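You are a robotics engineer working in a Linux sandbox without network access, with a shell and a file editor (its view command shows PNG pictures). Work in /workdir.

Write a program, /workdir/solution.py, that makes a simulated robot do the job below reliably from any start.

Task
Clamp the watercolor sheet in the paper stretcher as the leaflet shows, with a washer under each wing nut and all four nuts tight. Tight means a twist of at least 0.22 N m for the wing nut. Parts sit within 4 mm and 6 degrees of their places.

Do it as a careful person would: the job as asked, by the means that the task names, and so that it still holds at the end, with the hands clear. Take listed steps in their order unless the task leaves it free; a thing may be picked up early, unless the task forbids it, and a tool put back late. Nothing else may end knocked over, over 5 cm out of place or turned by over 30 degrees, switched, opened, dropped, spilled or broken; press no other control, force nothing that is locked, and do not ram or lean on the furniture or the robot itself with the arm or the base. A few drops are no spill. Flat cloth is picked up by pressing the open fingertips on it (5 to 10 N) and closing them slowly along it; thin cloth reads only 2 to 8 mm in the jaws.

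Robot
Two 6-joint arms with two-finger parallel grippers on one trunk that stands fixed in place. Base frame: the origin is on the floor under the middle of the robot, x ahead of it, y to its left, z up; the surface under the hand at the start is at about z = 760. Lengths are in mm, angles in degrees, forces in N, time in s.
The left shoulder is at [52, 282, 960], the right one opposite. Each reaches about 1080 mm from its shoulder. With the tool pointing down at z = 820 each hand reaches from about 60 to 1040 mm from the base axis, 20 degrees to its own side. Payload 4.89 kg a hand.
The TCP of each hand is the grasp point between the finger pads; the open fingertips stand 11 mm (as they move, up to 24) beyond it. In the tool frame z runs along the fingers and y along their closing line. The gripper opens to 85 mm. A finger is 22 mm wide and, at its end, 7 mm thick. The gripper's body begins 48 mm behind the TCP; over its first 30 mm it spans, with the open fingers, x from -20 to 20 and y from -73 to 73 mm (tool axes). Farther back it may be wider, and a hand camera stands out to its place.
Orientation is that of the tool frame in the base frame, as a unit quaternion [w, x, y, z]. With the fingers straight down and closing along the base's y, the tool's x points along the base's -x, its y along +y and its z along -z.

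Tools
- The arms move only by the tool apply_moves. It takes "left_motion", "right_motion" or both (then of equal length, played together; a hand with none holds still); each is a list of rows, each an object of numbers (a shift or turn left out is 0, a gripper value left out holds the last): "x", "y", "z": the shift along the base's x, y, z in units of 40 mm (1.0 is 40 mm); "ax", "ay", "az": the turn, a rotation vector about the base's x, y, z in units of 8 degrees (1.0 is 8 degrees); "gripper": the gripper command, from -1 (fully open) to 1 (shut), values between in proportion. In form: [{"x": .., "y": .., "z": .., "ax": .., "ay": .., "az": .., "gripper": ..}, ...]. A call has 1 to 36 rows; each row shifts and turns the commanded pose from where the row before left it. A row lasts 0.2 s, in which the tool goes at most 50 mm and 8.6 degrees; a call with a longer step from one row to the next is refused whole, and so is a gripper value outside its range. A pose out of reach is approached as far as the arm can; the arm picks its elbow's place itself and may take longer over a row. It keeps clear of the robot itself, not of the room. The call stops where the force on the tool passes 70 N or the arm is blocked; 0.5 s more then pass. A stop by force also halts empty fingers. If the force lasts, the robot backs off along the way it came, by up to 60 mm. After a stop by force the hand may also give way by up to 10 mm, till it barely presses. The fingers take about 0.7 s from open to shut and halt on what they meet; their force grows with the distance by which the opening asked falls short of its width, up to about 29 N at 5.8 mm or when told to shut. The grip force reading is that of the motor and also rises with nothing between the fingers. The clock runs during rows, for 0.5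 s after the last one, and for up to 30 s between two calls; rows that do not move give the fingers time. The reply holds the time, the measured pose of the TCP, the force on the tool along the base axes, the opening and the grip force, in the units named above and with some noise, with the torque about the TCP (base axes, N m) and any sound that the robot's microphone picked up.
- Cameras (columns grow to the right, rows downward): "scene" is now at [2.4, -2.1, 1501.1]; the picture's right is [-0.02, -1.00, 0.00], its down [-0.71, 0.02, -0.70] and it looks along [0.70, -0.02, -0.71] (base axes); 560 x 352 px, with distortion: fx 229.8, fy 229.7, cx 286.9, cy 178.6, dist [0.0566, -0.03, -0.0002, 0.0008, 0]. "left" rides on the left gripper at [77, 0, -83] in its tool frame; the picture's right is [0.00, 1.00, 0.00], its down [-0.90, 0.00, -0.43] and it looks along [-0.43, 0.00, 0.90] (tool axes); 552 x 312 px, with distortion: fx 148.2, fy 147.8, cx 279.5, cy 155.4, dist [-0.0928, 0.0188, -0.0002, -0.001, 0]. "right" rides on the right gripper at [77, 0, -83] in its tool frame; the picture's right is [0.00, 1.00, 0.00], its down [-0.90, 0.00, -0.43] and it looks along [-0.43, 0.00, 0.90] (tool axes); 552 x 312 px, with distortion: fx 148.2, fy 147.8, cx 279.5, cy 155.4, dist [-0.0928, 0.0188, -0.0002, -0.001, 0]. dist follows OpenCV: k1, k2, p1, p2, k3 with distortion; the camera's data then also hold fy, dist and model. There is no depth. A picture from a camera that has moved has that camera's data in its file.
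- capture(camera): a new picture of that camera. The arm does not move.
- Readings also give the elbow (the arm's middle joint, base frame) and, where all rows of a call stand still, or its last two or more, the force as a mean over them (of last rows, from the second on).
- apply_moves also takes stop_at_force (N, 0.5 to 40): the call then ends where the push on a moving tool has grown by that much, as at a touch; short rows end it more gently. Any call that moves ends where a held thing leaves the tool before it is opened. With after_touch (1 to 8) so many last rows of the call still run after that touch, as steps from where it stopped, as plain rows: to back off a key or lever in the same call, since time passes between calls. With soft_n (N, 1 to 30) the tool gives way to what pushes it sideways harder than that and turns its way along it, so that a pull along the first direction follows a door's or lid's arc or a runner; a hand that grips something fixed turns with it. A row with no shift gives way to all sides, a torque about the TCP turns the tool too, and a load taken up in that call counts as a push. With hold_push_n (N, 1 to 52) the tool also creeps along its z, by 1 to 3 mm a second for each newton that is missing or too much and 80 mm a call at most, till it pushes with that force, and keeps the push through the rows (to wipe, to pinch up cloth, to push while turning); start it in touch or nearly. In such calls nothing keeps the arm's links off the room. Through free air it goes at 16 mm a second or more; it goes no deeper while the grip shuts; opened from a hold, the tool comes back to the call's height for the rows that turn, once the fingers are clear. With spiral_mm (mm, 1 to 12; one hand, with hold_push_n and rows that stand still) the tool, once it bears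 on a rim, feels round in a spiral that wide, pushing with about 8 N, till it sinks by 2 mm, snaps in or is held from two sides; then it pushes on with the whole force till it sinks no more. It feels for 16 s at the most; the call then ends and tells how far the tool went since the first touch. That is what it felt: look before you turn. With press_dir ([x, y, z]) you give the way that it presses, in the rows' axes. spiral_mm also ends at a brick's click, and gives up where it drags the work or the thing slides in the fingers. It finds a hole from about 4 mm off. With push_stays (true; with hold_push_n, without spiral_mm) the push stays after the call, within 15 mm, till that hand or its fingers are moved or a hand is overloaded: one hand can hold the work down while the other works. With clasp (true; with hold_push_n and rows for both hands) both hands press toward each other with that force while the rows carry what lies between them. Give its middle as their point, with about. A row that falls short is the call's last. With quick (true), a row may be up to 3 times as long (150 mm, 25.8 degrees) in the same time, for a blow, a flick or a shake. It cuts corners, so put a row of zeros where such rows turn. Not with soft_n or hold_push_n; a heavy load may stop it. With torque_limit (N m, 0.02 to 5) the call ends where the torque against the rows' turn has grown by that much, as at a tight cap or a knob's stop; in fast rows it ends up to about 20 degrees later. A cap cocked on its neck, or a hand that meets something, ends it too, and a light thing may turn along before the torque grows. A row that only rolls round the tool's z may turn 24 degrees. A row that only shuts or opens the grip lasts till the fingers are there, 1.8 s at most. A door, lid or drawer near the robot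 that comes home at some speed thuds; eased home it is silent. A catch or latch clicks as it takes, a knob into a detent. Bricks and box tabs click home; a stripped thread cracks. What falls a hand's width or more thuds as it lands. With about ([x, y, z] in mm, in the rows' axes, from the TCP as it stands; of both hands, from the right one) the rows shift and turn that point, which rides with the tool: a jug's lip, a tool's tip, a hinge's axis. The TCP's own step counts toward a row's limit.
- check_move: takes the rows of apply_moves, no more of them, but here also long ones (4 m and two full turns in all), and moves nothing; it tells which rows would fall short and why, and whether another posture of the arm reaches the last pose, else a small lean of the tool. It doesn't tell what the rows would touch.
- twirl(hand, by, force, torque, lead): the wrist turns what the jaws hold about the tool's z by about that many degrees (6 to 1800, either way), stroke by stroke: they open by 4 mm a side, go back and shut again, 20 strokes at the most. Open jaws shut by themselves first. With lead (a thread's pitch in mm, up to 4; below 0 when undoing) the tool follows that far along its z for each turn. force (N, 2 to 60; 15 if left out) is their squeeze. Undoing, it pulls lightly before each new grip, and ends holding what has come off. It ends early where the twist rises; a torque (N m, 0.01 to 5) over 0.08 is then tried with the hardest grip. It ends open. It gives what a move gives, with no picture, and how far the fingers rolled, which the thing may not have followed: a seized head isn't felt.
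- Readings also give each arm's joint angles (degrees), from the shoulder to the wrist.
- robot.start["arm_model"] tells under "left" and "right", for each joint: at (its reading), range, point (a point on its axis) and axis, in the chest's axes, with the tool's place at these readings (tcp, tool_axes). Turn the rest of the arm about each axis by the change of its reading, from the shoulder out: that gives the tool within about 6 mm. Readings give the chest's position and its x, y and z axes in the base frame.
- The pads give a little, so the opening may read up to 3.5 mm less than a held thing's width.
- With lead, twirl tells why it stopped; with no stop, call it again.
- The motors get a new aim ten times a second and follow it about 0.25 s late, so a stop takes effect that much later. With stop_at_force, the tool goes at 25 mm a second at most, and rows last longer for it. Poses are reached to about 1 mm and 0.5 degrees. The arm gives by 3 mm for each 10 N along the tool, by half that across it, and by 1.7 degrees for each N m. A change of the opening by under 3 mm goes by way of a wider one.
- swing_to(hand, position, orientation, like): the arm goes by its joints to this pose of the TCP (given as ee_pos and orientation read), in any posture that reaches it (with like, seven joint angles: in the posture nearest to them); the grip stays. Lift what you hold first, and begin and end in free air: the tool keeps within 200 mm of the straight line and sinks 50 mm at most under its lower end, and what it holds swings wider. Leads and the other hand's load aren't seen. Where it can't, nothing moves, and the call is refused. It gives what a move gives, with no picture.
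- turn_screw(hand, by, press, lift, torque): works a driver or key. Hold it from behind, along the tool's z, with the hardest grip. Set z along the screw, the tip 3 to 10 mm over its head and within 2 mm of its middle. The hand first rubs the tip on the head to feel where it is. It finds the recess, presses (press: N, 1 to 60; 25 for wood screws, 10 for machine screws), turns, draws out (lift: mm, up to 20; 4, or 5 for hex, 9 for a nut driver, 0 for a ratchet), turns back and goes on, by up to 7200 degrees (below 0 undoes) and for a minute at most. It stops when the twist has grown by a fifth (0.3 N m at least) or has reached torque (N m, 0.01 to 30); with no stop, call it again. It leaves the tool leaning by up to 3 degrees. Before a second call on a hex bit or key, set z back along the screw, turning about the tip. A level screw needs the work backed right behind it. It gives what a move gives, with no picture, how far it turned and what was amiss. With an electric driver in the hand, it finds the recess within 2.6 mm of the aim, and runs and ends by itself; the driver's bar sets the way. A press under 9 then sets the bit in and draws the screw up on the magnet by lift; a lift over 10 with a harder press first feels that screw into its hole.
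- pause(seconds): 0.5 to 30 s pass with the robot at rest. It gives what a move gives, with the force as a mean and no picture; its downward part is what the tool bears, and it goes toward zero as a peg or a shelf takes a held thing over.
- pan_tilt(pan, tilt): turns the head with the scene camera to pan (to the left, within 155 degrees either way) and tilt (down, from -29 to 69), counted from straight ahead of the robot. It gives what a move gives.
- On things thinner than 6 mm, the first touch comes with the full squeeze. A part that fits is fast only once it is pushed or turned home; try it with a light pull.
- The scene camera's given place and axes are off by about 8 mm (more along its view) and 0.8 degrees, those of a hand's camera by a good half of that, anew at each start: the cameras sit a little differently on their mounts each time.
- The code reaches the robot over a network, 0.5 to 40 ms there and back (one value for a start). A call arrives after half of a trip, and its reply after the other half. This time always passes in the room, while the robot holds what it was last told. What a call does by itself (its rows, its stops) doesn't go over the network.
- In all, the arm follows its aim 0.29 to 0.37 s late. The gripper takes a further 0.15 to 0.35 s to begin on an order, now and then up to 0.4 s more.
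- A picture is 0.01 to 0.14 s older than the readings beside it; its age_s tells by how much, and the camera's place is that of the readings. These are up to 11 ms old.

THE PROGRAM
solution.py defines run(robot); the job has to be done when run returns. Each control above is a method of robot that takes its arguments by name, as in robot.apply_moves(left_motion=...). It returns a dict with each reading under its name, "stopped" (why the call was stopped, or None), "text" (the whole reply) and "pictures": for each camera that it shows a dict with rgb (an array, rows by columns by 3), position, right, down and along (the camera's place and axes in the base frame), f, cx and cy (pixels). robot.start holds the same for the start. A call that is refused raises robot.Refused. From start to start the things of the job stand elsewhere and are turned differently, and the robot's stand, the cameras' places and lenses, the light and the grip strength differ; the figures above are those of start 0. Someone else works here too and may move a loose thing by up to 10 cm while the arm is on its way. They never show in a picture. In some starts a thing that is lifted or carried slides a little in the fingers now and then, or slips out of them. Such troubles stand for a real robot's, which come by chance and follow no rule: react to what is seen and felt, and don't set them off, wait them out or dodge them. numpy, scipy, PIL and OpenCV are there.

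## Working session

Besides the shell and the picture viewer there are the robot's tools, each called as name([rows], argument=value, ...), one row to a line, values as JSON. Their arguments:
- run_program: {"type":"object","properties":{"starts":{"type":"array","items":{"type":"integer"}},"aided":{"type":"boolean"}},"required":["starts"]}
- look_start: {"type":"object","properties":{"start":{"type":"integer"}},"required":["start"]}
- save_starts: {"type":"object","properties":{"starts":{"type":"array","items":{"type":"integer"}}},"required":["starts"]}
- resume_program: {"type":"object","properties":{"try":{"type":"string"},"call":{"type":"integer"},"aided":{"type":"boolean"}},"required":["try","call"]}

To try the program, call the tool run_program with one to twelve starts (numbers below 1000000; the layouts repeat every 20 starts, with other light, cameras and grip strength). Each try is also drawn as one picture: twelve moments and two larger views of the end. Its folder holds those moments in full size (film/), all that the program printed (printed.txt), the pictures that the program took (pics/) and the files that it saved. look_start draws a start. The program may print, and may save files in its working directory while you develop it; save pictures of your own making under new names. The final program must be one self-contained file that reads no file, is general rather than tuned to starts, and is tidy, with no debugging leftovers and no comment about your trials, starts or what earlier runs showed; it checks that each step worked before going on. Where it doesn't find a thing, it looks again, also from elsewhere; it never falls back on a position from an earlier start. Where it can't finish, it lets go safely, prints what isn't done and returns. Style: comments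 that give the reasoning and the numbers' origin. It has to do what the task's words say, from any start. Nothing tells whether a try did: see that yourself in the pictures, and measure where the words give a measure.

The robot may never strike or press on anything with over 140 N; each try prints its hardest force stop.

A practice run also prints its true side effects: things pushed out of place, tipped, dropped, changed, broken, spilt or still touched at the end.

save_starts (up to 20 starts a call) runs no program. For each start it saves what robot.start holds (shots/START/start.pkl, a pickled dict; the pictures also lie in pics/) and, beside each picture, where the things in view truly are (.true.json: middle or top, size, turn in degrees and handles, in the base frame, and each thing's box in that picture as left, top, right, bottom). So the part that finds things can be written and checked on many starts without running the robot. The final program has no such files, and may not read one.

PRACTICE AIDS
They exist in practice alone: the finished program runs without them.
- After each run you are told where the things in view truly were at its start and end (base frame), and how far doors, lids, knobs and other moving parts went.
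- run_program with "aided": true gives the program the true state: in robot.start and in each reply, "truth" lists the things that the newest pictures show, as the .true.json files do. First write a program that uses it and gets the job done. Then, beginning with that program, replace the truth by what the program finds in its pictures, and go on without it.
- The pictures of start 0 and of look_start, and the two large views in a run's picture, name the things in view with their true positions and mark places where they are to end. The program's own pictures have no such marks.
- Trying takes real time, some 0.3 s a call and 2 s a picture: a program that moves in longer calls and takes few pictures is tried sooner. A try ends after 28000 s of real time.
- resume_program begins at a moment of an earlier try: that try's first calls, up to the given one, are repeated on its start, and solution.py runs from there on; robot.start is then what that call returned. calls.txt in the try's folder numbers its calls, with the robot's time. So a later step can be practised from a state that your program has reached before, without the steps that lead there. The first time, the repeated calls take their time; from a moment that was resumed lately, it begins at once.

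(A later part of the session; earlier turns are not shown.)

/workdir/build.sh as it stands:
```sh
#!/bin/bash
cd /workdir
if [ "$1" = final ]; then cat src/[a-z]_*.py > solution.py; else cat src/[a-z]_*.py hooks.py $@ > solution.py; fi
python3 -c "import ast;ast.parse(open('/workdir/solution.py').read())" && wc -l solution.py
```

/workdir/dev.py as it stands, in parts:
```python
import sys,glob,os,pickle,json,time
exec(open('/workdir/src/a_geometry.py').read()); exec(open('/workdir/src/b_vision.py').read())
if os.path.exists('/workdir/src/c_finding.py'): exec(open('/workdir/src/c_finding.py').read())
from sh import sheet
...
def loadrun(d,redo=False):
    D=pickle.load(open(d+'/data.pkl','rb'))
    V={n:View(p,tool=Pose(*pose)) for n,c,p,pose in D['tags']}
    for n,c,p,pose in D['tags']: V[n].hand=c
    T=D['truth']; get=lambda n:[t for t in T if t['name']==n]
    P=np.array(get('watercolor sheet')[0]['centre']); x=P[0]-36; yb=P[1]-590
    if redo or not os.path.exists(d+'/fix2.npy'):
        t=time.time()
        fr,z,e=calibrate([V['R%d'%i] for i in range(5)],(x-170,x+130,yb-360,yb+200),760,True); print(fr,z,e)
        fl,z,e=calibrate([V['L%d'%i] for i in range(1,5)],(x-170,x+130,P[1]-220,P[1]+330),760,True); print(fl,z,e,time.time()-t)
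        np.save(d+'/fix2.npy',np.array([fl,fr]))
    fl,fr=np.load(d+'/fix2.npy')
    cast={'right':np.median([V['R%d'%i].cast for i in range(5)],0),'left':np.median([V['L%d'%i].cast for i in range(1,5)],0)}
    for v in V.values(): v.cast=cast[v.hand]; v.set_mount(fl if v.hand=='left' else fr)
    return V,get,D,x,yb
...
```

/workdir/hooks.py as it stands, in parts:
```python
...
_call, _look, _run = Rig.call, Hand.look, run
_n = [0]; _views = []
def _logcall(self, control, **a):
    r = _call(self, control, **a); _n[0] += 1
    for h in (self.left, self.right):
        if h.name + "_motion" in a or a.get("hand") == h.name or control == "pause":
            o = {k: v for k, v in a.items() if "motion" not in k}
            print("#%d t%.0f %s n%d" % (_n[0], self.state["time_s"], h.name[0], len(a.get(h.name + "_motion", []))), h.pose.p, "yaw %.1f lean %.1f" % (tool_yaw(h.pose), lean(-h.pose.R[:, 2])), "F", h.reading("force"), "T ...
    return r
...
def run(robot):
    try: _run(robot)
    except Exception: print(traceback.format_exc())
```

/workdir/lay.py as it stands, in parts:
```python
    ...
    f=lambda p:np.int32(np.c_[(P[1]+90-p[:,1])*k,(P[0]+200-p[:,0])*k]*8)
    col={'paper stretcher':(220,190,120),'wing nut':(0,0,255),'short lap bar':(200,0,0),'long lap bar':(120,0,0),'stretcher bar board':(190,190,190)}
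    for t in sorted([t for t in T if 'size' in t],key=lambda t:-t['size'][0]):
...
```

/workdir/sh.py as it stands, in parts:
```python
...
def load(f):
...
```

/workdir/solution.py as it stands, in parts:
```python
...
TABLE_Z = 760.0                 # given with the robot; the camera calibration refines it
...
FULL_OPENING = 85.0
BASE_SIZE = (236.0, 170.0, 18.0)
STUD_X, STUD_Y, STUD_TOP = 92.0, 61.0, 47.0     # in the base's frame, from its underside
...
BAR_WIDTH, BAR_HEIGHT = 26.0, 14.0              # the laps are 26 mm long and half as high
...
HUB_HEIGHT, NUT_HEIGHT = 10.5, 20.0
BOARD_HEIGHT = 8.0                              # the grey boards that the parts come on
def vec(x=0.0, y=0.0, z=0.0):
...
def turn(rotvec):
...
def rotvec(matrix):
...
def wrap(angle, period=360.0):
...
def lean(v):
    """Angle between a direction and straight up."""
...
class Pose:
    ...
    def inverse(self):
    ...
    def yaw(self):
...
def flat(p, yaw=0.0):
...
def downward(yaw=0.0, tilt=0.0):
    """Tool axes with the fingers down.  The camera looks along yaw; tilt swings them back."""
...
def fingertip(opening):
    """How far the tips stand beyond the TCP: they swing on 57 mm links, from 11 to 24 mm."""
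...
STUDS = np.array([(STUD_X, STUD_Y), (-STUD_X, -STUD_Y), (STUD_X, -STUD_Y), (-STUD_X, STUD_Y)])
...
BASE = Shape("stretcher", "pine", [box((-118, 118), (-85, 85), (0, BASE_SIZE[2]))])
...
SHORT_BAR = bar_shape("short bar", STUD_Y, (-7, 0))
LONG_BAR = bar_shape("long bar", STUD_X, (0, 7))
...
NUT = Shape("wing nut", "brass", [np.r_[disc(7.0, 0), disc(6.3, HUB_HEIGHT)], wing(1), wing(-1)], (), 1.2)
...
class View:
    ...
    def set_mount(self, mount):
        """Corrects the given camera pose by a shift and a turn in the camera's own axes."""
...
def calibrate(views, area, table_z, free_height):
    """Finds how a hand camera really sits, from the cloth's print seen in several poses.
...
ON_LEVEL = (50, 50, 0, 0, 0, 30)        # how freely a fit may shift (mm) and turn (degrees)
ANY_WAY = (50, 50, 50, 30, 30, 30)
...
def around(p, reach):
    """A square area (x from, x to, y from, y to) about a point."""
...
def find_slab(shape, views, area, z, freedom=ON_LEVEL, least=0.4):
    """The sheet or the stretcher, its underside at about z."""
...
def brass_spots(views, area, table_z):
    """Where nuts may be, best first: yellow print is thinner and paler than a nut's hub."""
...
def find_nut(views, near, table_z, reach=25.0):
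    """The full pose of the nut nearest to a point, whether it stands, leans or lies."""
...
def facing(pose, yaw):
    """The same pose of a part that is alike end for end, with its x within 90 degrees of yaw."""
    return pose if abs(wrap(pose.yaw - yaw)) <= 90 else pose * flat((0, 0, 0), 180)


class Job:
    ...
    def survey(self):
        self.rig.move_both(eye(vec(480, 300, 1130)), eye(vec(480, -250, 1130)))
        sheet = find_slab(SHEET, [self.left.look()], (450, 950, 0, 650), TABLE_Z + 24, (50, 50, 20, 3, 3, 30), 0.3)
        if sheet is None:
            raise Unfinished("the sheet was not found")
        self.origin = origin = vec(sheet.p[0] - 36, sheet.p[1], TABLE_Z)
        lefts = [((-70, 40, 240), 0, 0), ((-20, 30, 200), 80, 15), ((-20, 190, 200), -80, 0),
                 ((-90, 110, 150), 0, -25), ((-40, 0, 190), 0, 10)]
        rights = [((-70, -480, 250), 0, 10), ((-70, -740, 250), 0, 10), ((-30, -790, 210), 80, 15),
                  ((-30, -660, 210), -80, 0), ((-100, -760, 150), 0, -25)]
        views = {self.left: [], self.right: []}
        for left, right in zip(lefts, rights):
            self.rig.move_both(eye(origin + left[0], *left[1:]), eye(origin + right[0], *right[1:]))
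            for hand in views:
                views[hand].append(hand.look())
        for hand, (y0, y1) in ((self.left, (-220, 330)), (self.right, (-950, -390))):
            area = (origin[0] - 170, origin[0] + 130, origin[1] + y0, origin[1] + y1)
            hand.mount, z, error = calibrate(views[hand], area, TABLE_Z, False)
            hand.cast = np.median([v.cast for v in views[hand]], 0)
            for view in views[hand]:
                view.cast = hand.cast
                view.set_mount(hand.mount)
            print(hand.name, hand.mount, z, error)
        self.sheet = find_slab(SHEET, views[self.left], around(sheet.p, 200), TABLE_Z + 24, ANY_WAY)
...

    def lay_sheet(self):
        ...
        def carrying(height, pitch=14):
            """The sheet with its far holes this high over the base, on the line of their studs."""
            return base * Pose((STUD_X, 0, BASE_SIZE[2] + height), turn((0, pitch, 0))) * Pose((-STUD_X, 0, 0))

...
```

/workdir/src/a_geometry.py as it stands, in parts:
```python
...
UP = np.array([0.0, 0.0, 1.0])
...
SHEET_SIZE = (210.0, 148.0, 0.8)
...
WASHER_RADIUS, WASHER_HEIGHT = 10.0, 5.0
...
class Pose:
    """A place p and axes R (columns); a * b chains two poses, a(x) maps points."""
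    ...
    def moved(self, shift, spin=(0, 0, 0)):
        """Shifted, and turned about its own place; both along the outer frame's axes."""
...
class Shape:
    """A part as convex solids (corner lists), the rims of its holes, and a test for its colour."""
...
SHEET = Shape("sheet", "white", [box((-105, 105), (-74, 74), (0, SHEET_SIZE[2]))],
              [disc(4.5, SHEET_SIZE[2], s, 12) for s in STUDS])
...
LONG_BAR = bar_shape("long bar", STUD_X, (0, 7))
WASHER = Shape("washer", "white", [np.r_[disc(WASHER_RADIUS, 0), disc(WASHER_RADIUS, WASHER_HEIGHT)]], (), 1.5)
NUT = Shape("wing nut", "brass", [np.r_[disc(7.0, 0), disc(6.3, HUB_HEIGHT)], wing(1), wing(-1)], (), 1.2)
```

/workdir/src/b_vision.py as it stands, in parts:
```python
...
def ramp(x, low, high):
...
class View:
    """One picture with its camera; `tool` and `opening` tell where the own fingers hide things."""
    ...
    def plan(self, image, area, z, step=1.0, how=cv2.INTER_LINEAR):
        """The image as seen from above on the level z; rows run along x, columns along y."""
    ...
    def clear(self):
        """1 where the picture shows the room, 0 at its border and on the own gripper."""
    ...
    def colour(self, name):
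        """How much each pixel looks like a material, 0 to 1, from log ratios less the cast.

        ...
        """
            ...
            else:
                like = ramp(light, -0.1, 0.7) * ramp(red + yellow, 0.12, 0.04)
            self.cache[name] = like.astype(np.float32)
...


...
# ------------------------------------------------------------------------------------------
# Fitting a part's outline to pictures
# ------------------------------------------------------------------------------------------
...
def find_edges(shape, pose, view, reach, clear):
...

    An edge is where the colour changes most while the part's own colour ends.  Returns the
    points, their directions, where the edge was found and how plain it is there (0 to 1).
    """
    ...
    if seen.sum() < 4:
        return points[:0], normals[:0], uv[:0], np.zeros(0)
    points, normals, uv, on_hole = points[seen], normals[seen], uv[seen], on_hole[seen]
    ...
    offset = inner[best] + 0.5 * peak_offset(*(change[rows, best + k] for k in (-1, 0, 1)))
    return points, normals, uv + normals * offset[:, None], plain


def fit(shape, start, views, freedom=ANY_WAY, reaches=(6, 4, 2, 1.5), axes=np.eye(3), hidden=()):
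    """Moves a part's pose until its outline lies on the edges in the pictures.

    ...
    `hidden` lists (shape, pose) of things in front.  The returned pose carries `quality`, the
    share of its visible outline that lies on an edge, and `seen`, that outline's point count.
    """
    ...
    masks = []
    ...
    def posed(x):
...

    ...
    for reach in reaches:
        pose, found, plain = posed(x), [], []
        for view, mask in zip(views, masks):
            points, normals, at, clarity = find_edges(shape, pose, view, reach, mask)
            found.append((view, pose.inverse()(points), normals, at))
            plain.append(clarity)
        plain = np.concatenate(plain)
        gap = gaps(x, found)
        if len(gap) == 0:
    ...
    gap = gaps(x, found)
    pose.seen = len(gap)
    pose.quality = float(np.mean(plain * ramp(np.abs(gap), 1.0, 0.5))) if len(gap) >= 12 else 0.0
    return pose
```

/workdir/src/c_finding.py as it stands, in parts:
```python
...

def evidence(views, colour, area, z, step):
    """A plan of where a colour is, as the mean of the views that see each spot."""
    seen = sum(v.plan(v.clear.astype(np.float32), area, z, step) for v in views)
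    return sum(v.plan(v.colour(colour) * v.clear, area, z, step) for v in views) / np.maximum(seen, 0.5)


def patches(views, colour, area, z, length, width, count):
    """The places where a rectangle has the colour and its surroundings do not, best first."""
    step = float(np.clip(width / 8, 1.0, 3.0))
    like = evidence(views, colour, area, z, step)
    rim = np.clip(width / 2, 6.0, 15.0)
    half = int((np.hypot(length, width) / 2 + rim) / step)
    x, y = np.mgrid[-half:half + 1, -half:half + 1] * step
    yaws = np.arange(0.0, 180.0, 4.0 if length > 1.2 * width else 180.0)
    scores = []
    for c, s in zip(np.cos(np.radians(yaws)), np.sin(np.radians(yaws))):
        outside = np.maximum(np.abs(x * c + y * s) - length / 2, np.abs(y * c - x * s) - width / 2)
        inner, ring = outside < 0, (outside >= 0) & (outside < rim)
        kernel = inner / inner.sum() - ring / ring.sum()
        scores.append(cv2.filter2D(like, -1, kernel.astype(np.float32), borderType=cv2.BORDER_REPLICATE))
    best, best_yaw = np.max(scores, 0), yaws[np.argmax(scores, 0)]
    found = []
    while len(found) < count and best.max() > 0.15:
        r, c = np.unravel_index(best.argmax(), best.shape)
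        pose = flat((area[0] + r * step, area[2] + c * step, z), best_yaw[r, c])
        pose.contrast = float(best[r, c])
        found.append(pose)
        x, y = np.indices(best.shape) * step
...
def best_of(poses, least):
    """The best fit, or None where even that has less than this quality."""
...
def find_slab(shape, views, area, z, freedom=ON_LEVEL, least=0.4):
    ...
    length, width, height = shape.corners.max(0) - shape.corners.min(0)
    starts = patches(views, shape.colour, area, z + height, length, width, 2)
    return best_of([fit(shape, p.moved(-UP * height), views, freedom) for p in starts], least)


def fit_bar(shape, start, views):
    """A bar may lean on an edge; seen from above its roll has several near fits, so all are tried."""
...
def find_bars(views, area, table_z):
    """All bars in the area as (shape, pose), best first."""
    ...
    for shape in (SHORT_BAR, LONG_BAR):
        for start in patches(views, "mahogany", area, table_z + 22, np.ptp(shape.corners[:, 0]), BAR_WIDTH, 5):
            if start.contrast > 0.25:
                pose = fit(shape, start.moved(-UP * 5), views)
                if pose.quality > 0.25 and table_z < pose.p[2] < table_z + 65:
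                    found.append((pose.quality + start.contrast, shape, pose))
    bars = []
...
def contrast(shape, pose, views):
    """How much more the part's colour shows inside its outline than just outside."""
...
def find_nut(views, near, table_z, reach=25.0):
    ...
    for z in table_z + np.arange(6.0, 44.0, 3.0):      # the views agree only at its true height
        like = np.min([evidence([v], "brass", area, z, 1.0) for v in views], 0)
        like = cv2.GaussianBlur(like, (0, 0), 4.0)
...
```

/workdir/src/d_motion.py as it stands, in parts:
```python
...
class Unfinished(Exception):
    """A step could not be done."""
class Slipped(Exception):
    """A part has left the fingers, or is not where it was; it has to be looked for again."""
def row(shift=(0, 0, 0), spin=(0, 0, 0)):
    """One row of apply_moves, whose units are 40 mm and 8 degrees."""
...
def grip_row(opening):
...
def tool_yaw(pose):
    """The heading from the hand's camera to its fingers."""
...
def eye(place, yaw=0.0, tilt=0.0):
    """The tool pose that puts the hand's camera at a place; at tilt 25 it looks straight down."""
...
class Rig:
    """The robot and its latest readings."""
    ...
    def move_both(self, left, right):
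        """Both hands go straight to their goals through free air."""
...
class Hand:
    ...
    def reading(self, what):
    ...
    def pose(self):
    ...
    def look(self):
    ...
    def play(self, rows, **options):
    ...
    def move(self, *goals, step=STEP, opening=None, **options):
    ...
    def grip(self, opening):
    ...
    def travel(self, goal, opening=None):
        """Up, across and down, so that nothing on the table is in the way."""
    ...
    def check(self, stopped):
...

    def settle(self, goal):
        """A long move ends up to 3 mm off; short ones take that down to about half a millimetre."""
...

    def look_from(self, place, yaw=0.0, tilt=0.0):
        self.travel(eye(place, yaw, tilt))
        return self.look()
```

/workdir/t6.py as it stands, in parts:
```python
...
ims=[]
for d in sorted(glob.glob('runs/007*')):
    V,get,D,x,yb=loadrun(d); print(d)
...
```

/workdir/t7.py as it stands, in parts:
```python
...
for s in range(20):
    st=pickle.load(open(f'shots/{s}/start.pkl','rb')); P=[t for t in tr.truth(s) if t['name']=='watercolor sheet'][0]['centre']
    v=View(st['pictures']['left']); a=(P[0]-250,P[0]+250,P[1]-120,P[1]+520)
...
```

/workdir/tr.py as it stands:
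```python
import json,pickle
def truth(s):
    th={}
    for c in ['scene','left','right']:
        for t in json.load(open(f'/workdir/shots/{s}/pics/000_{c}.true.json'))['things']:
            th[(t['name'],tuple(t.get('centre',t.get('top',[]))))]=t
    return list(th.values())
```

View /workdir/v/a.png

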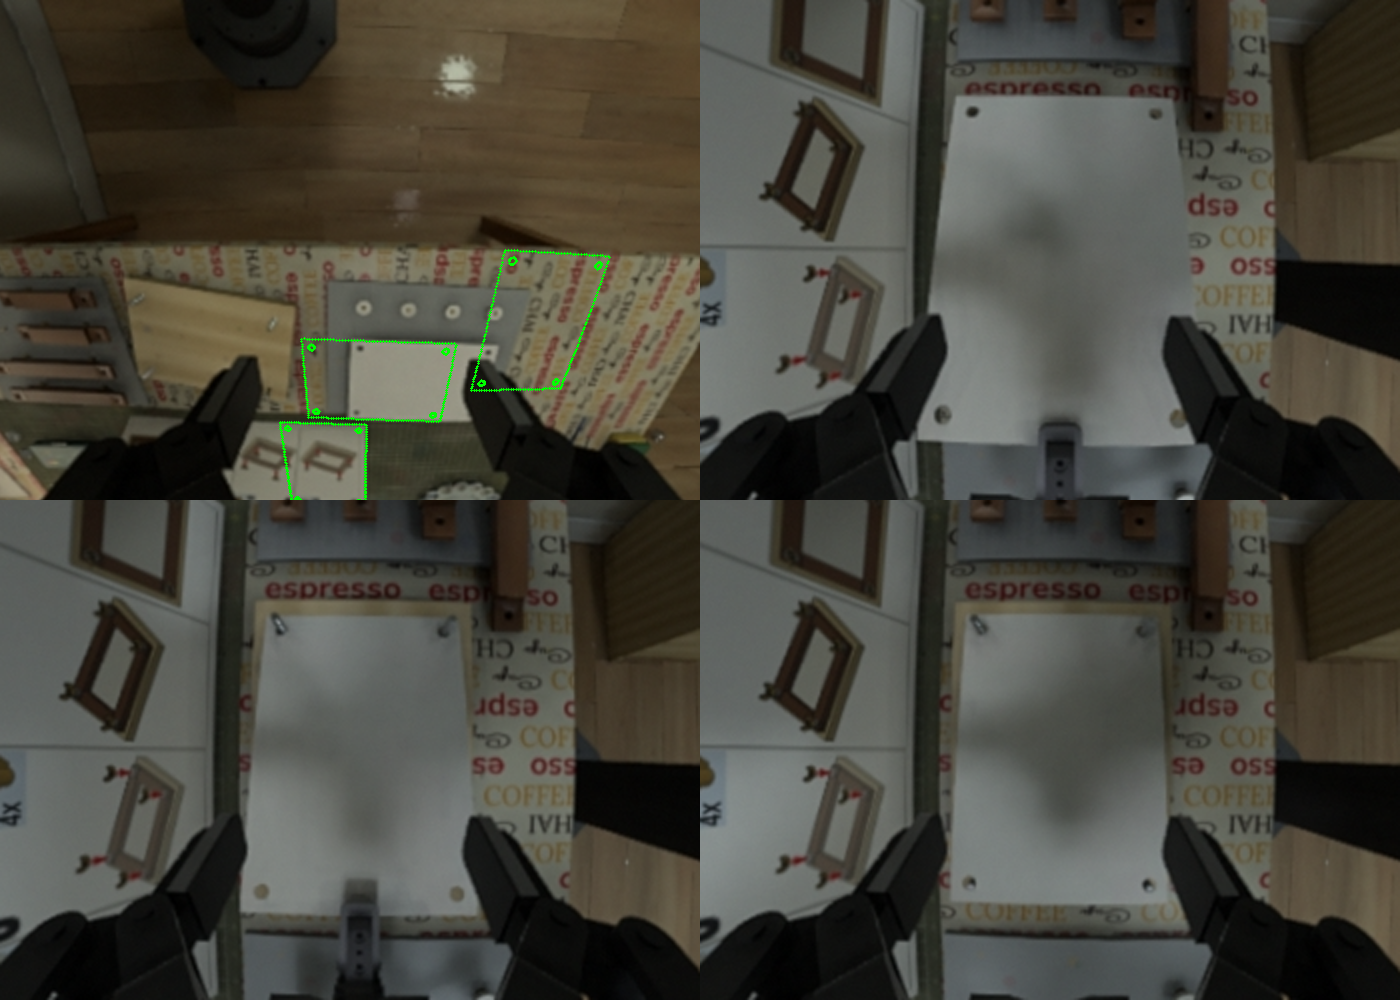

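```bash
cd /workdir; python3 - <<'E'
s=open('src/c_finding.py').read()
a=s.index('def evidence'); b=s.index('    best, best_yaw')
s=s[:a]+'''def evidence(views, colour, area, z, step):
    """Plans of where a colour is, as the mean of the views that see each spot, and of what is seen."""
    seen = sum(v.plan(v.clear.astype(np.float32), area, z, step) for v in views)
    like = sum(v.plan(v.colour(colour) * v.clear, area, z, step) for v in views)
    return like / np.maximum(seen, 1.0), np.minimum(seen, 1.0)


def patches(views, colour, area, z, length, width, count):
    """The places where a rectangle has the colour and its surroundings do not, best first."""
    step = float(np.clip(width / 8, 1.0, 4.0))
    like, seen = evidence(views, colour, area, z, step)
    rim = np.clip(width / 2, 6.0, 20.0)
    half = int((np.hypot(length, width) / 2 + rim) / step)
    x, y = np.mgrid[-half:half + 1, -half:half + 1] * step

    def mean_over(region, if_unseen):
        """Hidden spots count for little, and against the part."""
        kernel = np.float32(region / region.sum())
        total, share = (cv2.filter2D(p, -1, kernel, borderType=cv2.BORDER_CONSTANT) for p in (like, seen))
        return (total + 0.2 * (1 - share) * if_unseen) / (share + 0.2 * (1 - share))

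    yaws = np.arange(0.0, 180.0, 4.0 if length > 1.2 * width else 180.0)
    scores = []
    for c, s in zip(np.cos(np.radians(yaws)), np.sin(np.radians(yaws))):
        outside = np.maximum(np.abs(x * c + y * s) - length / 2, np.abs(y * c - x * s) - width / 2)
        scores.append(mean_over(outside < 0, 0.0) - mean_over((outside >= 0) & (outside < rim), 0.7))
'''+s[b:]
s=s.replace('evidence([v], "brass", area, z, 1.0) for','evidence([v], "brass", area, z, 1.0)[0] for')
s=s.replace('''    starts = patches(views, shape.colour, area, z + height, length, width, 2)
    return best_of([fit(shape, p.moved(-UP * height), views, freedom) for p in starts], least)
''','''    starts = [p for p in patches(views, shape.colour, area, z + height, length, width, 1) if p.contrast > 0.25]
    return best_of([fit(shape, p.moved(-UP * height), views, freedom, (8, 6, 4, 2, 1.5)) for p in starts], least)
''')
s=s.replace("if pose.quality > 0.25 and table_z","if pose.quality > 0.25 and pose.holes > 0.15 and table_z")
s=s.replace("found.append((pose.quality + start.contrast, shape, pose))","found.append((pose.quality + pose.holes + start.contrast, shape, pose))")
open('src/c_finding.py','w').write(s)
s=open('src/b_vision.py').read()
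s=s.replace("return points[:0], normals[:0], uv[:0], np.zeros(0)","return points[:0], normals[:0], uv[:0], np.zeros(0), on_hole[:0]")
s=s.replace("return points, normals, uv + normals * offset[:, None], plain","return points, normals, uv + normals * offset[:, None], plain, on_hole")
s=s.replace("points, their directions, where the edge was found and how plain it is there (0 to 1).","points, their directions, where the edge was found, how plain it is there (0 to 1), and\n    which points are on holes.")
s=s.replace("pose, found, plain = posed(x), [], []","pose, found, plain, on_hole = posed(x), [], [], []")
s=s.replace("points, normals, at, clarity = find_edges","points, normals, at, clarity, holes = find_edges")
s=s.replace("            plain.append(clarity)\n        plain = np.concatenate(plain)","            plain.append(clarity)\n            on_hole.append(holes)\n        plain, on_hole = np.concatenate(plain), np.concatenate(on_hole)")
s=s.replace('''    pose.seen = len(gap)
    pose.quality = float(np.mean(plain * ramp(np.abs(gap), 1.0, 0.5))) if len(gap) >= 12 else 0.0
''','''    agrees = plain * ramp(np.abs(gap), 1.0, 0.5)
    pose.quality = float(agrees.mean()) if len(gap) >= 12 else 0.0
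    pose.holes = float(agrees[on_hole].mean()) if on_hole.any() else 0.0
''')
s=s.replace("share of its visible outline that lies on an edge, and `seen`, that outline's point count.","share of its visible outline that lies on an edge, and `holes`, the same for its holes alone.")
s=s.replace("like = ramp(light, -0.1, 0.7) * ramp(red + yellow, 0.12, 0.04)","like = ramp(light, -0.1, 1.0) * ramp(red + yellow, 0.12, 0.04)")
open('src/b_vision.py','w').write(s)
E
cat > t9.py <<'E'
from dev import *
import tr
for s in range(20):
    st=pickle.load(open(f'shots/{s}/start.pkl','rb')); T=tr.truth(s)
    P=np.array([t for t in T if t['name']=='watercolor sheet'][0]['centre']); S=np.array([t for t in T if t['name']=='paper stretcher'][0]['centre'])
    vs=[View(st['pictures'][h],tool=Pose(st[h+'_ee_pos'],np.diag([-1,1,-1]))) for h in ('left','right')]
    b=patches(vs,'pine',(350,1000,-400,450),778,236,170,2)
    area=(b[0].p[0]-220,b[0].p[0]+280,b[0].p[1]+20,b[0].p[1]+580)
    p=patches(vs[:1],'white',area,785,210,148,2)
    print(s,[((q.p-S)[:2].round().tolist(),round(q.contrast,2)) for q in b],[((q.p-P)[:2].round().tolist(),round(q.contrast,2)) for q in p])
for d in sorted(glob.glob('runs/007*')):
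    V,get,D,x,yb=loadrun(d)
    R=[V['R%d'%i] for i in range(5)]; area=(x-220,x+180,yb-430,yb+440)
    t0=time.time(); bars=find_bars(R,area,760); t0=time.time()-t0
    T=[t for t in D['truth'] if 'lap bar' in t['name']]; o=[]
    for s,p in bars:
        t=min(T,key=lambda t:np.linalg.norm(np.array(t['centre'])-p.p)); o.append((s.name[0],t['name'][0],int(np.linalg.norm(p.p-t['centre'])),round(p.quality,2),round(p.holes,2)))
    print(d[-2:],o,'%.1fs'%t0)
    w=patches([V['sheet']],'white',(x-150,x-30,yb+400,yb+780),780,17,17,6); print('   ',[(int(min(np.linalg.norm((q.p-t['centre'])[:2]) for t in get('nylon washer'))),round(q.contrast,2),round(fit(WASHER,q.moved(-5*UP),[V['sheet']],(10,10,0,0,0,0),(3,2,1.5)).quality,2)) for q in w])
E
python3 t9.py
```

```text
0 [([-263.0, -29.0], 0.42), ([-231.0, 111.0], 0.4)] [([-112.0, 106.0], 0.16), ([-156.0, -162.0], 0.16)]
1 [([3.0, -6.0], 0.51), ([-245.0, 282.0], 0.33)] [([-4.0, 2.0], 0.49), ([196.0, -162.0], 0.3)]
2 [([-264.0, 18.0], 0.44), ([-4.0, -6.0], 0.42)] [([-4.0, 0.0], 0.23)]
3 [([-6.0, 0.0], 0.57), ([-254.0, 16.0], 0.38)] [([-4.0, -3.0], 0.45), ([188.0, -143.0], 0.3)]
4 [([-4.0, -9.0], 0.62), ([-244.0, 3.0], 0.39)] [([0.0, 0.0], 0.39)]
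5 [([-13.0, -7.0], 0.56), ([-257.0, 17.0], 0.45)] [([3.0, -2.0], 0.45), ([199.0, -154.0], 0.36)]
6 [([-245.0, 29.0], 0.43), ([-9.0, -15.0], 0.34)] [([-126.0, 74.0], 0.17)]
7 [([-7.0, -4.0], 0.56), ([-255.0, 436.0], 0.43)] [([3.0, -2.0], 0.5), ([199.0, -158.0], 0.3)]
8 [([-5.0, 1.0], 0.56), ([-237.0, 49.0], 0.42)] [([4.0, -2.0], 0.47)]
9 [([-9.0, 2.0], 0.6), ([-241.0, 2.0], 0.39)] [([-6.0, 2.0], 0.5), ([190.0, -158.0], 0.29)]
10 [([-2.0, -10.0], 0.55), ([-226.0, 30.0], 0.3)] [([-4.0, -3.0], 0.48), ([160.0, -187.0], 0.23)]
11 [([-4.0, -10.0], 0.57), ([-252.0, 378.0], 0.44)] [([-2.0, 6.0], 0.5), ([170.0, -182.0], 0.39)]
12 [([-9.0, -10.0], 0.42), ([-277.0, 270.0], 0.4)] [([-2.0, -6.0], 0.51), ([198.0, -162.0], 0.2)]
13 [([-11.0, -13.0], 0.49), ([-279.0, 23.0], 0.39)] [([3.0, -8.0], 0.5)]
14 [([-264.0, 201.0], 0.43), ([-268.0, -327.0], 0.43)] [([-98.0, 344.0], 0.28), ([-2.0, -12.0], 0.23)]
15 [([6.0, 7.0], 0.51), ([-210.0, 287.0], 0.33)] [([-4.0, 0.0], 0.47), ([196.0, -160.0], 0.23)]
16 [([-6.0, 0.0], 0.56), ([-246.0, 344.0], 0.41)] [([-4.0, 0.0], 0.48), ([168.0, -184.0], 0.35)]
17 [([-268.0, -3.0], 0.44), ([-16.0, -11.0], 0.44)] [([-100.0, -34.0], 0.22), ([-100.0, 154.0], 0.18)]
18 [([-8.0, 0.0], 0.53), ([-240.0, 4.0], 0.4)] [([-3.0, -1.0], 0.5), ([165.0, -193.0], 0.32)]
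19 [([-11.0, 1.0], 0.55), ([-239.0, 33.0], 0.43)] [([-4.0, -9.0], 0.49), ([196.0, -169.0], 0.29)]
22 [('s', 's', 2, 0.83, 0.91), ('s', 's', 1, 0.61, 0.89), ('l', 'l', 2, 0.78, 0.74), ('l', 'l', 8, 0.76, 0.43)] 3.8s
    [(1, 0.25, 0.55), (1, 0.23, 0.61)]
29 [('l', 'l', 1, 0.88, 0.9), ('s', 's', 1, 0.78, 0.91), ('l', 'l', 1, 0.83, 0.71)] 3.5s
    [(1, 0.2, 0.59), (1, 0.19, 0.44), (1, 0.15, 0.45)]
33 [('s', 's', 1, 0.77, 0.91), ('s', 's', 1, 0.82, 0.77), ('l', 'l', 1, 0.84, 0.77), ('l', 'l', 3, 0.7, 0.6)] 3.4s
    [(2, 0.21, 0.64), (1, 0.21, 0.49)]
34 [('s', 's', 0, 0.73, 0.59), ('s', 's', 1, 0.7, 0.81), ('l', 'l', 1, 0.79, 0.6), ('l', 'l', 6, 0.69, 0.46)] 3.4s
    [(0, 0.24, 0.58), (0, 0.23, 0.86)]
35 [('s', 's', 1, 0.78, 0.86), ('l', 'l', 2, 0.84, 0.8), ('s', 's', 2, 0.72, 0.78), ('l', 'l', 8, 0.73, 0.33)] 3.2s
    [(1, 0.19, 0.43), (1, 0.19, 0.61)]
36 [('s', 's', 0, 0.7, 0.85), ('s', 's', 1, 0.79, 0.62), ('l', 'l', 0, 0.79, 0.77), ('l', 'l', 8, 0.77, 0.4)] 3.1s
    [(1, 0.19, 0.42), (1, 0.18, 0.52)]
```

```bash
cd /workdir; python3 - <<'E'
s=open('src/c_finding.py').read()
s=s.replace("BAR_WIDTH, 5):","BAR_WIDTH, 8):")
s=s.replace('''def fit_bar(''','''def find_sheet(views, area, z):
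    """The leaflet is white too, but only the sheet has the four holes."""
    starts = patches(views, SHEET.colour, area, z, *SHEET_SIZE[:2], 3)
    poses = [fit(SHEET, p, views, (50, 50, 20, 5, 5, 30), (8, 6, 4, 2, 1.5)) for p in starts]
    return best_of([p for p in poses if p.holes > 0.4 and contrast(SHEET, p, views) > 0.15], 0.5)


def find_washers(views, area, z):
    """The washers that lie with their underside at z, best first."""
    starts = patches(views, WASHER.colour, area, z + WASHER_HEIGHT, 17.0, 17.0, 6)
    poses = [fit(WASHER, p.moved(-UP * WASHER_HEIGHT), views, (10, 10, 0, 0, 0, 0), (3, 2, 1.5)) for p in starts]
    return sorted((p for p in poses if p.quality > 0.5 and contrast(WASHER, p, views) > 0.35), key=lambda p: -p.quality)


def fit_bar(''')
open('src/c_finding.py','w').write(s)
s=open('src/b_vision.py').read()
s=s.replace('''            else:
                like = ramp(light, -0.1, 1.0)''','''            elif name == "nylon":       # small and white: lighter than what lies around it
                nearby = cv2.medianBlur(self.rgb[..., 1].astype(np.uint8), 41) + 3.0
                like = ramp(np.log(rgb[..., 1] / nearby), 0.05, 0.4) * ramp(red + yellow, 0.22, 0.12)
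            else:
                like = ramp(light, -0.1, 1.0)''')
open('src/b_vision.py','w').write(s)
s=open('src/a_geometry.py').read()
s=s.replace('Shape("washer", "white"','Shape("washer", "nylon"')
open('src/a_geometry.py','w').write(s)
E
cat > t9.py <<'E'
from dev import *
import tr
for s in range(20):
    st=pickle.load(open(f'shots/{s}/start.pkl','rb')); T=tr.truth(s)
    P=np.array([t for t in T if t['name']=='watercolor sheet'][0]['centre'])
    vs=[View(st['pictures'][h],tool=Pose(st[h+'_ee_pos'],np.diag([-1,1,-1]))) for h in ('left',)]
    p=find_sheet(vs,(400,1050,-100,750),784)
    print(s,None if p is None else ((p.p-P).round().tolist(),round(p.quality,2),round(p.holes,2),round(contrast(SHEET,p,vs),2)),end='; ')
print()
for d in sorted(glob.glob('runs/007*')):
    V,get,D,x,yb=loadrun(d)
    R=[V['R%d'%i] for i in range(5)]; area=(x-220,x+180,yb-430,yb+440)
    print(d[-2:],len(find_bars(R,area,760)))
    for vs in ([V['sheet']],[V['L1']]):
        w=find_washers(vs,(x-180,x+30,yb+400,yb+780),775); print('   ',[(int(min(np.linalg.norm((q.p-t['centre'])[:2]) for t in get('nylon washer'))),round(q.quality,2),round(contrast(WASHER,q,vs),2)) for q in w])
E
python3 t9.py
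```

```text
0 ([-3.0, 2.0, 6.0], 0.89, 0.66, 0.55); 1 ([-6.0, 0.0, 2.0], 0.99, 1.0, 0.55); 2 ([-4.0, -2.0, 5.0], 0.9, 0.7, 0.52); 3 ([-1.0, -2.0, -8.0], 0.98, 0.96, 0.54); 4 ([-1.0, 1.0, -3.0], 0.92, 0.9, 0.41); 5 ([-0.0, -2.0, 2.0], 0.96, 0.87, 0.58); 6 ([-0.0, 1.0, -6.0], 0.88, 0.62, 0.55); 7 ([1.0, -1.0, -0.0], 0.96, 0.88, 0.54); 8 ([0.0, -2.0, 2.0], 0.92, 0.78, 0.52); 9 ([-2.0, 2.0, -8.0], 0.97, 0.89, 0.57); 10 ([-5.0, -2.0, -3.0], 1.0, 1.0, 0.5); 11 ([-5.0, 4.0, 1.0], 0.96, 0.89, 0.56); 12 ([-2.0, -5.0, -2.0], 0.92, 0.73, 0.55); 13 ([0.0, -7.0, -1.0], 0.95, 0.84, 0.53); 14 ([2.0, -8.0, -6.0], 0.85, 0.51, 0.58); 15 ([-1.0, -0.0, -13.0], 0.97, 0.92, 0.51); 16 ([-1.0, 1.0, -4.0], 0.94, 0.8, 0.56); 17 ([-4.0, -5.0, 13.0], 0.88, 0.64, 0.58); 18 ([-4.0, -1.0, 2.0], 0.96, 0.88, 0.54); 19 ([-4.0, -7.0, 1.0], 0.9, 0.68, 0.52); 
22 4
    [(0, 0.71, 0.66), (1, 0.65, 0.6), (0, 0.64, 0.65), (0, 0.61, 0.57)]
    [(0, 0.98, 0.62), (1, 0.95, 0.59), (0, 0.88, 0.48), (1, 0.79, 0.45)]
29 4
    [(0, 0.84, 0.6), (0, 0.75, 0.68), (0, 0.74, 0.66)]
    [(0, 0.99, 0.61), (0, 0.94, 0.62), (0, 0.9, 0.6), (0, 0.76, 0.53)]
33 5
    [(0, 0.8, 0.67), (0, 0.74, 0.67), (0, 0.72, 0.6)]
    [(0, 1.0, 0.68), (0, 0.98, 0.6), (0, 0.98, 0.64), (0, 0.83, 0.46)]
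34 5
    [(0, 0.93, 0.66), (0, 0.85, 0.67), (0, 0.8, 0.61)]
    [(0, 1.0, 0.62), (0, 1.0, 0.58), (0, 0.97, 0.64), (0, 0.84, 0.5)]
35 5
    [(1, 0.86, 0.66), (1, 0.82, 0.67), (1, 0.69, 0.58)]
    [(0, 1.0, 0.65), (0, 1.0, 0.58), (1, 0.99, 0.61), (0, 0.73, 0.46)]
36 5
    [(0, 0.85, 0.66), (0, 0.8, 0.66), (1, 0.75, 0.6), (0, 0.56, 0.49)]
    [(0, 1.0, 0.65), (0, 0.98, 0.59), (0, 0.97, 0.59), (0, 0.74, 0.47)]
```

```bash
cd /workdir; python3 - <<'E'
s=open('src/d_motion.py').read()
a=s.index('    def settle'); b=s.index('    def look_from')
s=s[:a]+'''    def settle(self, goal, point=(0, 0, 0)):
        """Corrects the few millimetres by which a long move ends off, for a point that rides with the tool.

        The arm reaches poses in steps of about 1 mm and 0.6 degrees; less than half a step is left alone.
        """
        for _ in range(5):
            here = self.pose
            spin = rotvec(goal.R @ here.R.T)
            spin *= np.abs(spin) > 0.35
            shift = goal(point) - here.moved(0, spin)(point)
            shift *= np.abs(shift) > 0.6
            if not (spin.any() or shift.any()):
                break
            self.check(self.play([row(shift / 3, spin / 3)] * 3))

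'''+s[b:]
s=s.replace('''    def look_from(self, place, yaw=0.0, tilt=0.0):
        self.travel(eye(place, yaw, tilt))''','''    def look_from(self, place, yaw=0.0, tilt=0.0, opening=None):
        self.travel(eye(place, yaw, tilt), opening)''')
open('src/d_motion.py','w').write(s)
s=open('hooks.py').read()
s=s.replace('_n = [0]; _views = []','''_n = [0]; _log = open("log.txt", "w"); say = print
def print(*a): say(*a, file=_log, flush=True)''')
s=s.replace("except Exception: print(traceback.format_exc())","except Exception: print(traceback.format_exc()); say(traceback.format_exc()[-300:])")
open('hooks.py','w').write(s)
E
cat > src/e_job.py <<'E'


# ------------------------------------------------------------------------------------------
# The job
# ------------------------------------------------------------------------------------------
HALF_TURN = flat((0, 0, 0), 180)
SHEET_TOP = BASE_SIZE[2] + SHEET_SIZE[2]        # heights in the stretcher's frame
FRAME_TOP = SHEET_TOP + BAR_HEIGHT
PINCH = 14.0                                    # how far the fingertips reach over the sheet's edge


def pinch_axes(pitch):
    """Tool axes for a level edge: fingers one above the other, pointing along x and down by pitch."""
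    return downward(90, 0) @ turn((pitch - 90, 0, 0)) if False else turn((0, pitch, 0)) @ np.array([[0, 0, 1], [-1, 0, 0], [0, -1, 0]], float)


def facing(pose, yaw):
    """The same pose of a part that is alike end for end, with its x within 90 degrees of yaw."""
    return pose if abs(wrap(pose.yaw - yaw)) <= 90 else pose * HALF_TURN


def from_above(tips, opening):
    """The tool in a part's frame, closing along the part's y with its fingertips at this point."""
    return Pose(tips + UP * fingertip(opening), downward())


class Job:
    def __init__(self, robot):
        self.rig = Rig(robot)
        self.left, self.right = self.rig.left, self.rig.right
        self.table_z = TABLE_Z
        self.fitted = []

    def survey(self):
        self.rig.move_both(eye(vec(520, 300, 1140), 0, 10), eye(vec(520, -250, 1140), 0, 10))
        sheet = find_sheet([self.left.look()], (400, 1050, -100, 750), TABLE_Z + 24)
        if sheet is None:
            raise Unfinished("the sheet was not found")
        self.origin = origin = vec(sheet.p[0] - 36, sheet.p[1], TABLE_Z)
        lefts = [((-70, 40, 240), 0, 0), ((-20, 30, 200), 80, 15), ((-20, 190, 200), -80, 0),
                 ((-90, 110, 150), 0, -25), ((-40, 0, 210), 0, 10)]
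        rights = [((-70, -480, 250), 0, 10), ((-70, -740, 250), 0, 10), ((-30, -790, 210), 80, 15),
                  ((-30, -660, 210), -80, 0), ((-100, -760, 150), 0, -25)]
        views = {self.left: [], self.right: []}
        for left, right in zip(lefts, rights):
            self.rig.move_both(eye(origin + left[0], *left[1:]), eye(origin + right[0], *right[1:]))
            for hand in views:
                views[hand].append(hand.look())
        for hand, (y0, y1) in ((self.left, (-220, 330)), (self.right, (-950, -390))):
            area = (origin[0] - 170, origin[0] + 130, origin[1] + y0, origin[1] + y1)
            hand.mount, z, error = calibrate(views[hand], area, TABLE_Z, False)
            hand.cast = np.median([v.cast for v in views[hand]], 0)
            for view in views[hand]:
                view.cast = hand.cast
                view.set_mount(hand.mount)
            print(hand.name, hand.mount, z, error)
        self.sheet = find_slab(SHEET, views[self.left], around(sheet.p, 200), TABLE_Z + 24, ANY_WAY)
        self.base = find_slab(BASE, views[self.right][:1], around(origin - (0, 300, 0), 260), self.table_z)
        self.bars = find_bars(views[self.right], self.parts_area, self.table_z)
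        self.nuts = brass_spots(views[self.right], self.parts_area, self.table_z)
        print("bars", [(s.name, p.p, p.quality, p.holes) for s, p in self.bars], "nuts", self.nuts)

    @property
    def parts_area(self):
        return self.origin[0] - 220, self.origin[0] + 180, self.origin[1] - 1020, self.origin[1] - 150

    def park(self, hand):
        side = 80 if hand is self.left else -680
        hand.travel(eye(self.origin + (-70, side, 230)), FULL_OPENING)

    def lay_sheet(self):
        hand = self.left
        crosswise = abs(wrap(self.base.yaw, 180)) < 45
        across = flat((0, 0, 0), 90 * crosswise)
        half, stud = (SHEET_SIZE[1] / 2, STUD_Y) if crosswise else (SHEET_SIZE[0] / 2, STUD_X)
        sheet = facing(self.sheet * across, 0 if crosswise else -90)
        sheet = flat(sheet.p, sheet.yaw)
        self.right.travel(eye(self.base.p + (0, 0, 250), 90, 25))

        def pinching(pitch):
            """The tool in the sheet's frame; it pivots in the middle of the overlap."""
            return Pose((PINCH / 2 - half, 0, 0.4), pinch_axes(pitch)) * Pose(-UP * (fingertip(0) - PINCH / 2))

        grasp = (sheet * pinching(36)).moved(UP * 1.0)
        hand.travel(grasp.moved(-40 * grasp.R[:, 2] + 20 * UP), 14)
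        hand.look()
        hand.settle(grasp.moved(-25 * grasp.R[:, 2]))
        hand.check(hand.move(grasp, stop_at_force=5))
        hand.grip(0)
        hand.move((sheet * pinching(30)).moved(30 * UP), step=8)
        hand.move((sheet * pinching(15)).moved(90 * UP), step=20)
        held = pinching(0).inverse()
        view = self.right.look()
        self.base = find_slab(BASE, [view], around(self.base.p, 250), self.table_z)
        base = facing(self.base * across, -90)

        def carrying(height, pitch=16):
            """The sheet with its far holes this high over the base, on the line of their studs."""
            return base * Pose((stud, 0, BASE_SIZE[2] + height), turn((0, pitch, 0))) * Pose((-stud, 0, 0))

        def measured(expected):
            pose = fit(SHEET, expected * across.inverse(), [self.right.look()], (10, 10, 10, 3, 3, 5), (10, 6, 4, 2, 1.5))
            print("sheet", pose.quality, pose.holes, base.inverse()(pose.p), rotvec(base.R.T @ pose.R @ across.R))
            return pose * across

        hand.check(hand.move(carrying(45) * held.inverse(), step=25))
        for height in (36, 33):
            held = hand.pose.inverse() * measured(hand.pose * held)
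            hand.settle(carrying(height) * held.inverse(), held((stud, 0, 0)))
        hand.move(carrying(3.6) * held.inverse(), step=5, stop_at_force=3)
        measured(hand.pose * held)

        def leaning(pitch, back):
            """The sheet with its far edge on the base."""
            return base * Pose((half - back, 0, BASE_SIZE[2]), turn((0, pitch, 0))) * Pose((-half, 0, 0))

        pivot = Pose(held.inverse()((0, 0, 0)) * 0 + (PINCH / 2 - half, 0, 0))

        def prying(pitch, back):
            return leaning(pitch, back) * pivot * Pose(R=turn((0, 34 - pitch, 0))) * pivot.inverse() * held.inverse()

        length = 2 * half - PINCH
        hand.move(prying(16, 0), step=4)
        measured(leaning(16, 0))
        over = np.degrees(np.arcsin(32 / (half + stud)))
        hand.move(prying(over, 2.5), step=4)
        measured(leaning(over, 0))
        low = np.degrees(np.arcsin(16 / length))
        hand.move(prying((over + low) / 2, 3), prying(low, 3), step=2, stop_at_force=6)
        measured(leaning(low, 0))
        hand.grip(16)
        hand.shift(-25 * base.R[:, 0], step=8)
        self.park(hand)
        sheet = base.inverse() * measured(leaning(0, 0))
        if sheet.p[2] > 22:
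            raise Unfinished("sheet")
        self.base = fit(BASE, self.base, [self.right.look()], ON_LEVEL)
        self.fitted.append((SHEET, Pose(UP * BASE_SIZE[2])))

    def take(self, hand, shape, pose, grasp, opening, freedom):
        """Takes a part by a grasp given in its frame; returns its pose in the tool's frame."""
        goal = pose * grasp
        hand.travel(goal * Pose(-UP * 30), opening)
        again = fit(shape, pose, [hand.look()], (3, 3, 0.5, 0, 0, 3), (4, 2, 1.5))
        print("take", shape.name, pose.p, pose.quality, again.p - pose.p, again.quality, "lean", lean(pose.R[:, 2]))
        if again.quality < 0.3:
            raise Slipped(f"the {shape.name} is no longer there")
        hand.settle(goal * Pose(-UP * 14))
        hand.check(hand.move(goal, step=5, stop_at_force=6))
        hand.grip(0)
        held = hand.pose.inverse() * pose
        hand.check(hand.shift(UP * 25, step=10))
        return Pose(held.p * (1, 0, 1), grasp.R.T)

    def put_on_stud(self, hand, shape, held, seat, mouth, freedom):
        """Lowers a held part over its stud or studs; `seat` is its place in the stretcher's frame."""
        rise = STUD_TOP - mouth - seat.p[2]

        def goal(height):
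            return (self.base * seat).moved(UP * (rise + height)) * held.inverse()

        hand.travel(goal(8))
        view = hand.look()
        part = fit(shape, hand.pose * held, [view], freedom, (6, 4, 2, 1.5), hand.pose.R)
        hidden = [(s, self.base * p) for s, p in self.fitted] + [(shape, part)]
        base = fit(BASE, self.base, [view], (5, 5, 0, 0, 0, 2), (6, 4, 2, 1.5), hidden=hidden)
        now = hand.pose.inverse() * part
        print("put", shape.name, "held", part.quality, now.p - held.p, rotvec(now.R @ held.R.T), "base", base.quality, base.p - self.base.p, base.yaw - self.base.yaw)
        held, self.base = now, base
        hand.settle(goal(3), held.p)
        stopped = hand.shift(-UP * 9, step=1.5, stop_at_force=4)
        depth = goal(0).p[2] - hand.pose.p[2]
        print("depth", depth, stopped, "off", (hand.pose.p - goal(0).p)[:2])
        if stopped and depth < 3.5:
            hand.play([row()] * 3, hold_push_n=8, spiral_mm=4)
            print("SPIRAL", self.rig.state["text"][:300], goal(0).p[2] - hand.pose.p[2], (hand.pose.p - goal(0).p)[:2])
        return goal(-rise).p[2]

    def fit_bar(self, shape, seat):
        hand = self.right
        start = next(p for s, p in self.bars if s is shape)
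        self.bars = [(s, p) for s, p in self.bars if p is not start]
        start = facing(flat(start.p, start.yaw), 0)
        aside = start.R[:, 1] * (-1 if start.R[0, 1] > 0 else 1)
        views = [hand.look_from(start((-55, 0, 140)) + 120 * aside, start.yaw, 0, 40),
                 hand.look_from(start((-55, 0, 170)), start.yaw)]
        pose = fit_bar(shape, start, views)
        level = fit(shape, flat(pose.p, pose.yaw), views, (5, 5, 5, 0, 0, 5))
        print("bar", pose.quality, level.quality, rotvec(start.R.T @ pose.R))
        if level.quality > pose.quality - 0.04:
            pose = level
        tips = -4.0 if pose is level else -2.0
        held = self.take(hand, shape, pose, from_above(vec(z=tips), BAR_WIDTH), 39, None)
        if abs(wrap((self.base * seat).yaw)) > 90:
            seat = seat * HALF_TURN
        z = self.put_on_stud(hand, shape, held, seat, shape.lap_zs[0], (10, 1, 3, 0, 5, 0.5))
        hand.shift(UP * (z - 1 - hand.pose.p[2]), step=4, stop_at_force=8)
        print("seated", hand.pose.p[2] - z)
        hand.grip(38)
        self.fitted.append((shape, seat))

    def fit_washer(self, stud):
        hand = self.left
        view = hand.look_from(self.origin + (-140, 0, 200), 0, 0, 32)
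        washer = min(find_washers([view], around(self.origin + (-85, 0, 0), 160), self.table_z + 15), key=lambda p: p.p[1])
        view = hand.look_from(washer.p + (-20, 0, 150))
        washer = fit(WASHER, washer, [view], (10, 10, 0, 0, 0, 0), (4, 3, 2, 1.5))
        held = self.take(hand, WASHER, washer, from_above(vec(z=-1.0), 20), 32, None)
        seat = flat((*stud, FRAME_TOP), -self.base.yaw)
        z = self.put_on_stud(hand, WASHER, held, seat, 0.0, (3, 1, 0, 0, 0, 0))
        hand.shift(UP * (z + 2.5 - hand.pose.p[2]), step=3, stop_at_force=8)
        print("seated", hand.pose.p[2] - z)
        hand.grip(32)
        self.fitted.append((WASHER, seat))

    def fit_nut(self, stud):
        hand = self.right
        while True:
            spot = self.nuts.pop(0)
            views = [hand.look_from(spot + (-20, y, 150), 0, 0, 20) for y in (-90, 90)] + [hand.look_from(spot + (-20, 0, 150))]
            nut = find_nut(views, spot, self.table_z)
            if nut is not None and lean(nut.R[:, 2]) < 15:
                break
        z = self.table_z + BOARD_HEIGHT * (nut.p[2] > self.table_z + BOARD_HEIGHT / 2)
        print("nut", nut.p, nut.quality, lean(nut.R[:, 2]))
        nut = fit(NUT, facing(flat((*nut.p[:2], z), nut.yaw), 0), views, (3, 3, 0, 0, 0, 5), (2, 1.5))
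        held = self.take(hand, NUT, nut, from_above(vec(z=HUB_HEIGHT + 1.5), 4), 18, None)
        seat = flat((*stud, FRAME_TOP + WASHER_HEIGHT), 90 - self.base.yaw)
        z = self.put_on_stud(hand, NUT, held, seat, 0.0, (3, 1, 0, 0, 5, 0))
        for stroke in range(24):
            stopped = hand.play([row(spin=(0, 0, -22.5))] * 8, hold_push_n=4, torque_limit=0.3)
            print("STROKE", stroke, hand.pose.p[2] - z, hand.reading("ft_torque"), stopped)
            if stopped:
                break
            hand.play([grip_row(42)] + [row(spin=(0, 0, 22.5))] * 8 + [row(), grip_row(0)])
        hand.grip(30)
        self.fitted.append((NUT, seat))


def run(robot):
    job = Job(robot)
    job.survey()
    job.lay_sheet()
    for side in (1, -1):
        job.fit_bar(SHORT_BAR, flat((side * STUD_X, 0, SHEET_TOP + 7), 90))
    for side in (1, -1):
        job.fit_bar(LONG_BAR, flat((0, side * STUD_Y, SHEET_TOP + 7)))
    job.park(job.right)
    for stud in STUDS:
        job.fit_washer(stud)
    job.park(job.left)
    job.fit_nut(STUDS[0])
    job.park(job.right)
E
python3 - <<'E'
s=open('/workdir/src/e_job.py').read()
s=s.replace("downward(90, 0) @ turn((pitch - 90, 0, 0)) if False else ","").replace("held.inverse()((0, 0, 0)) * 0 + ","")
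open('/workdir/src/e_job.py','w').write(s)
E
./build.sh; python3 -c "
exec(open('solution.py').read().split('# ---- development')[0])
print(pinch_axes(36), np.linalg.det(pinch_axes(36)), tool_yaw(Pose(R=pinch_axes(36))))"
```

```text
988 solution.py
[[ 0.         -0.58778525  0.80901699]
 [-1.          0.          0.        ]
 [ 0.         -0.80901699 -0.58778525]] 0.9999999999999996 90.0
```

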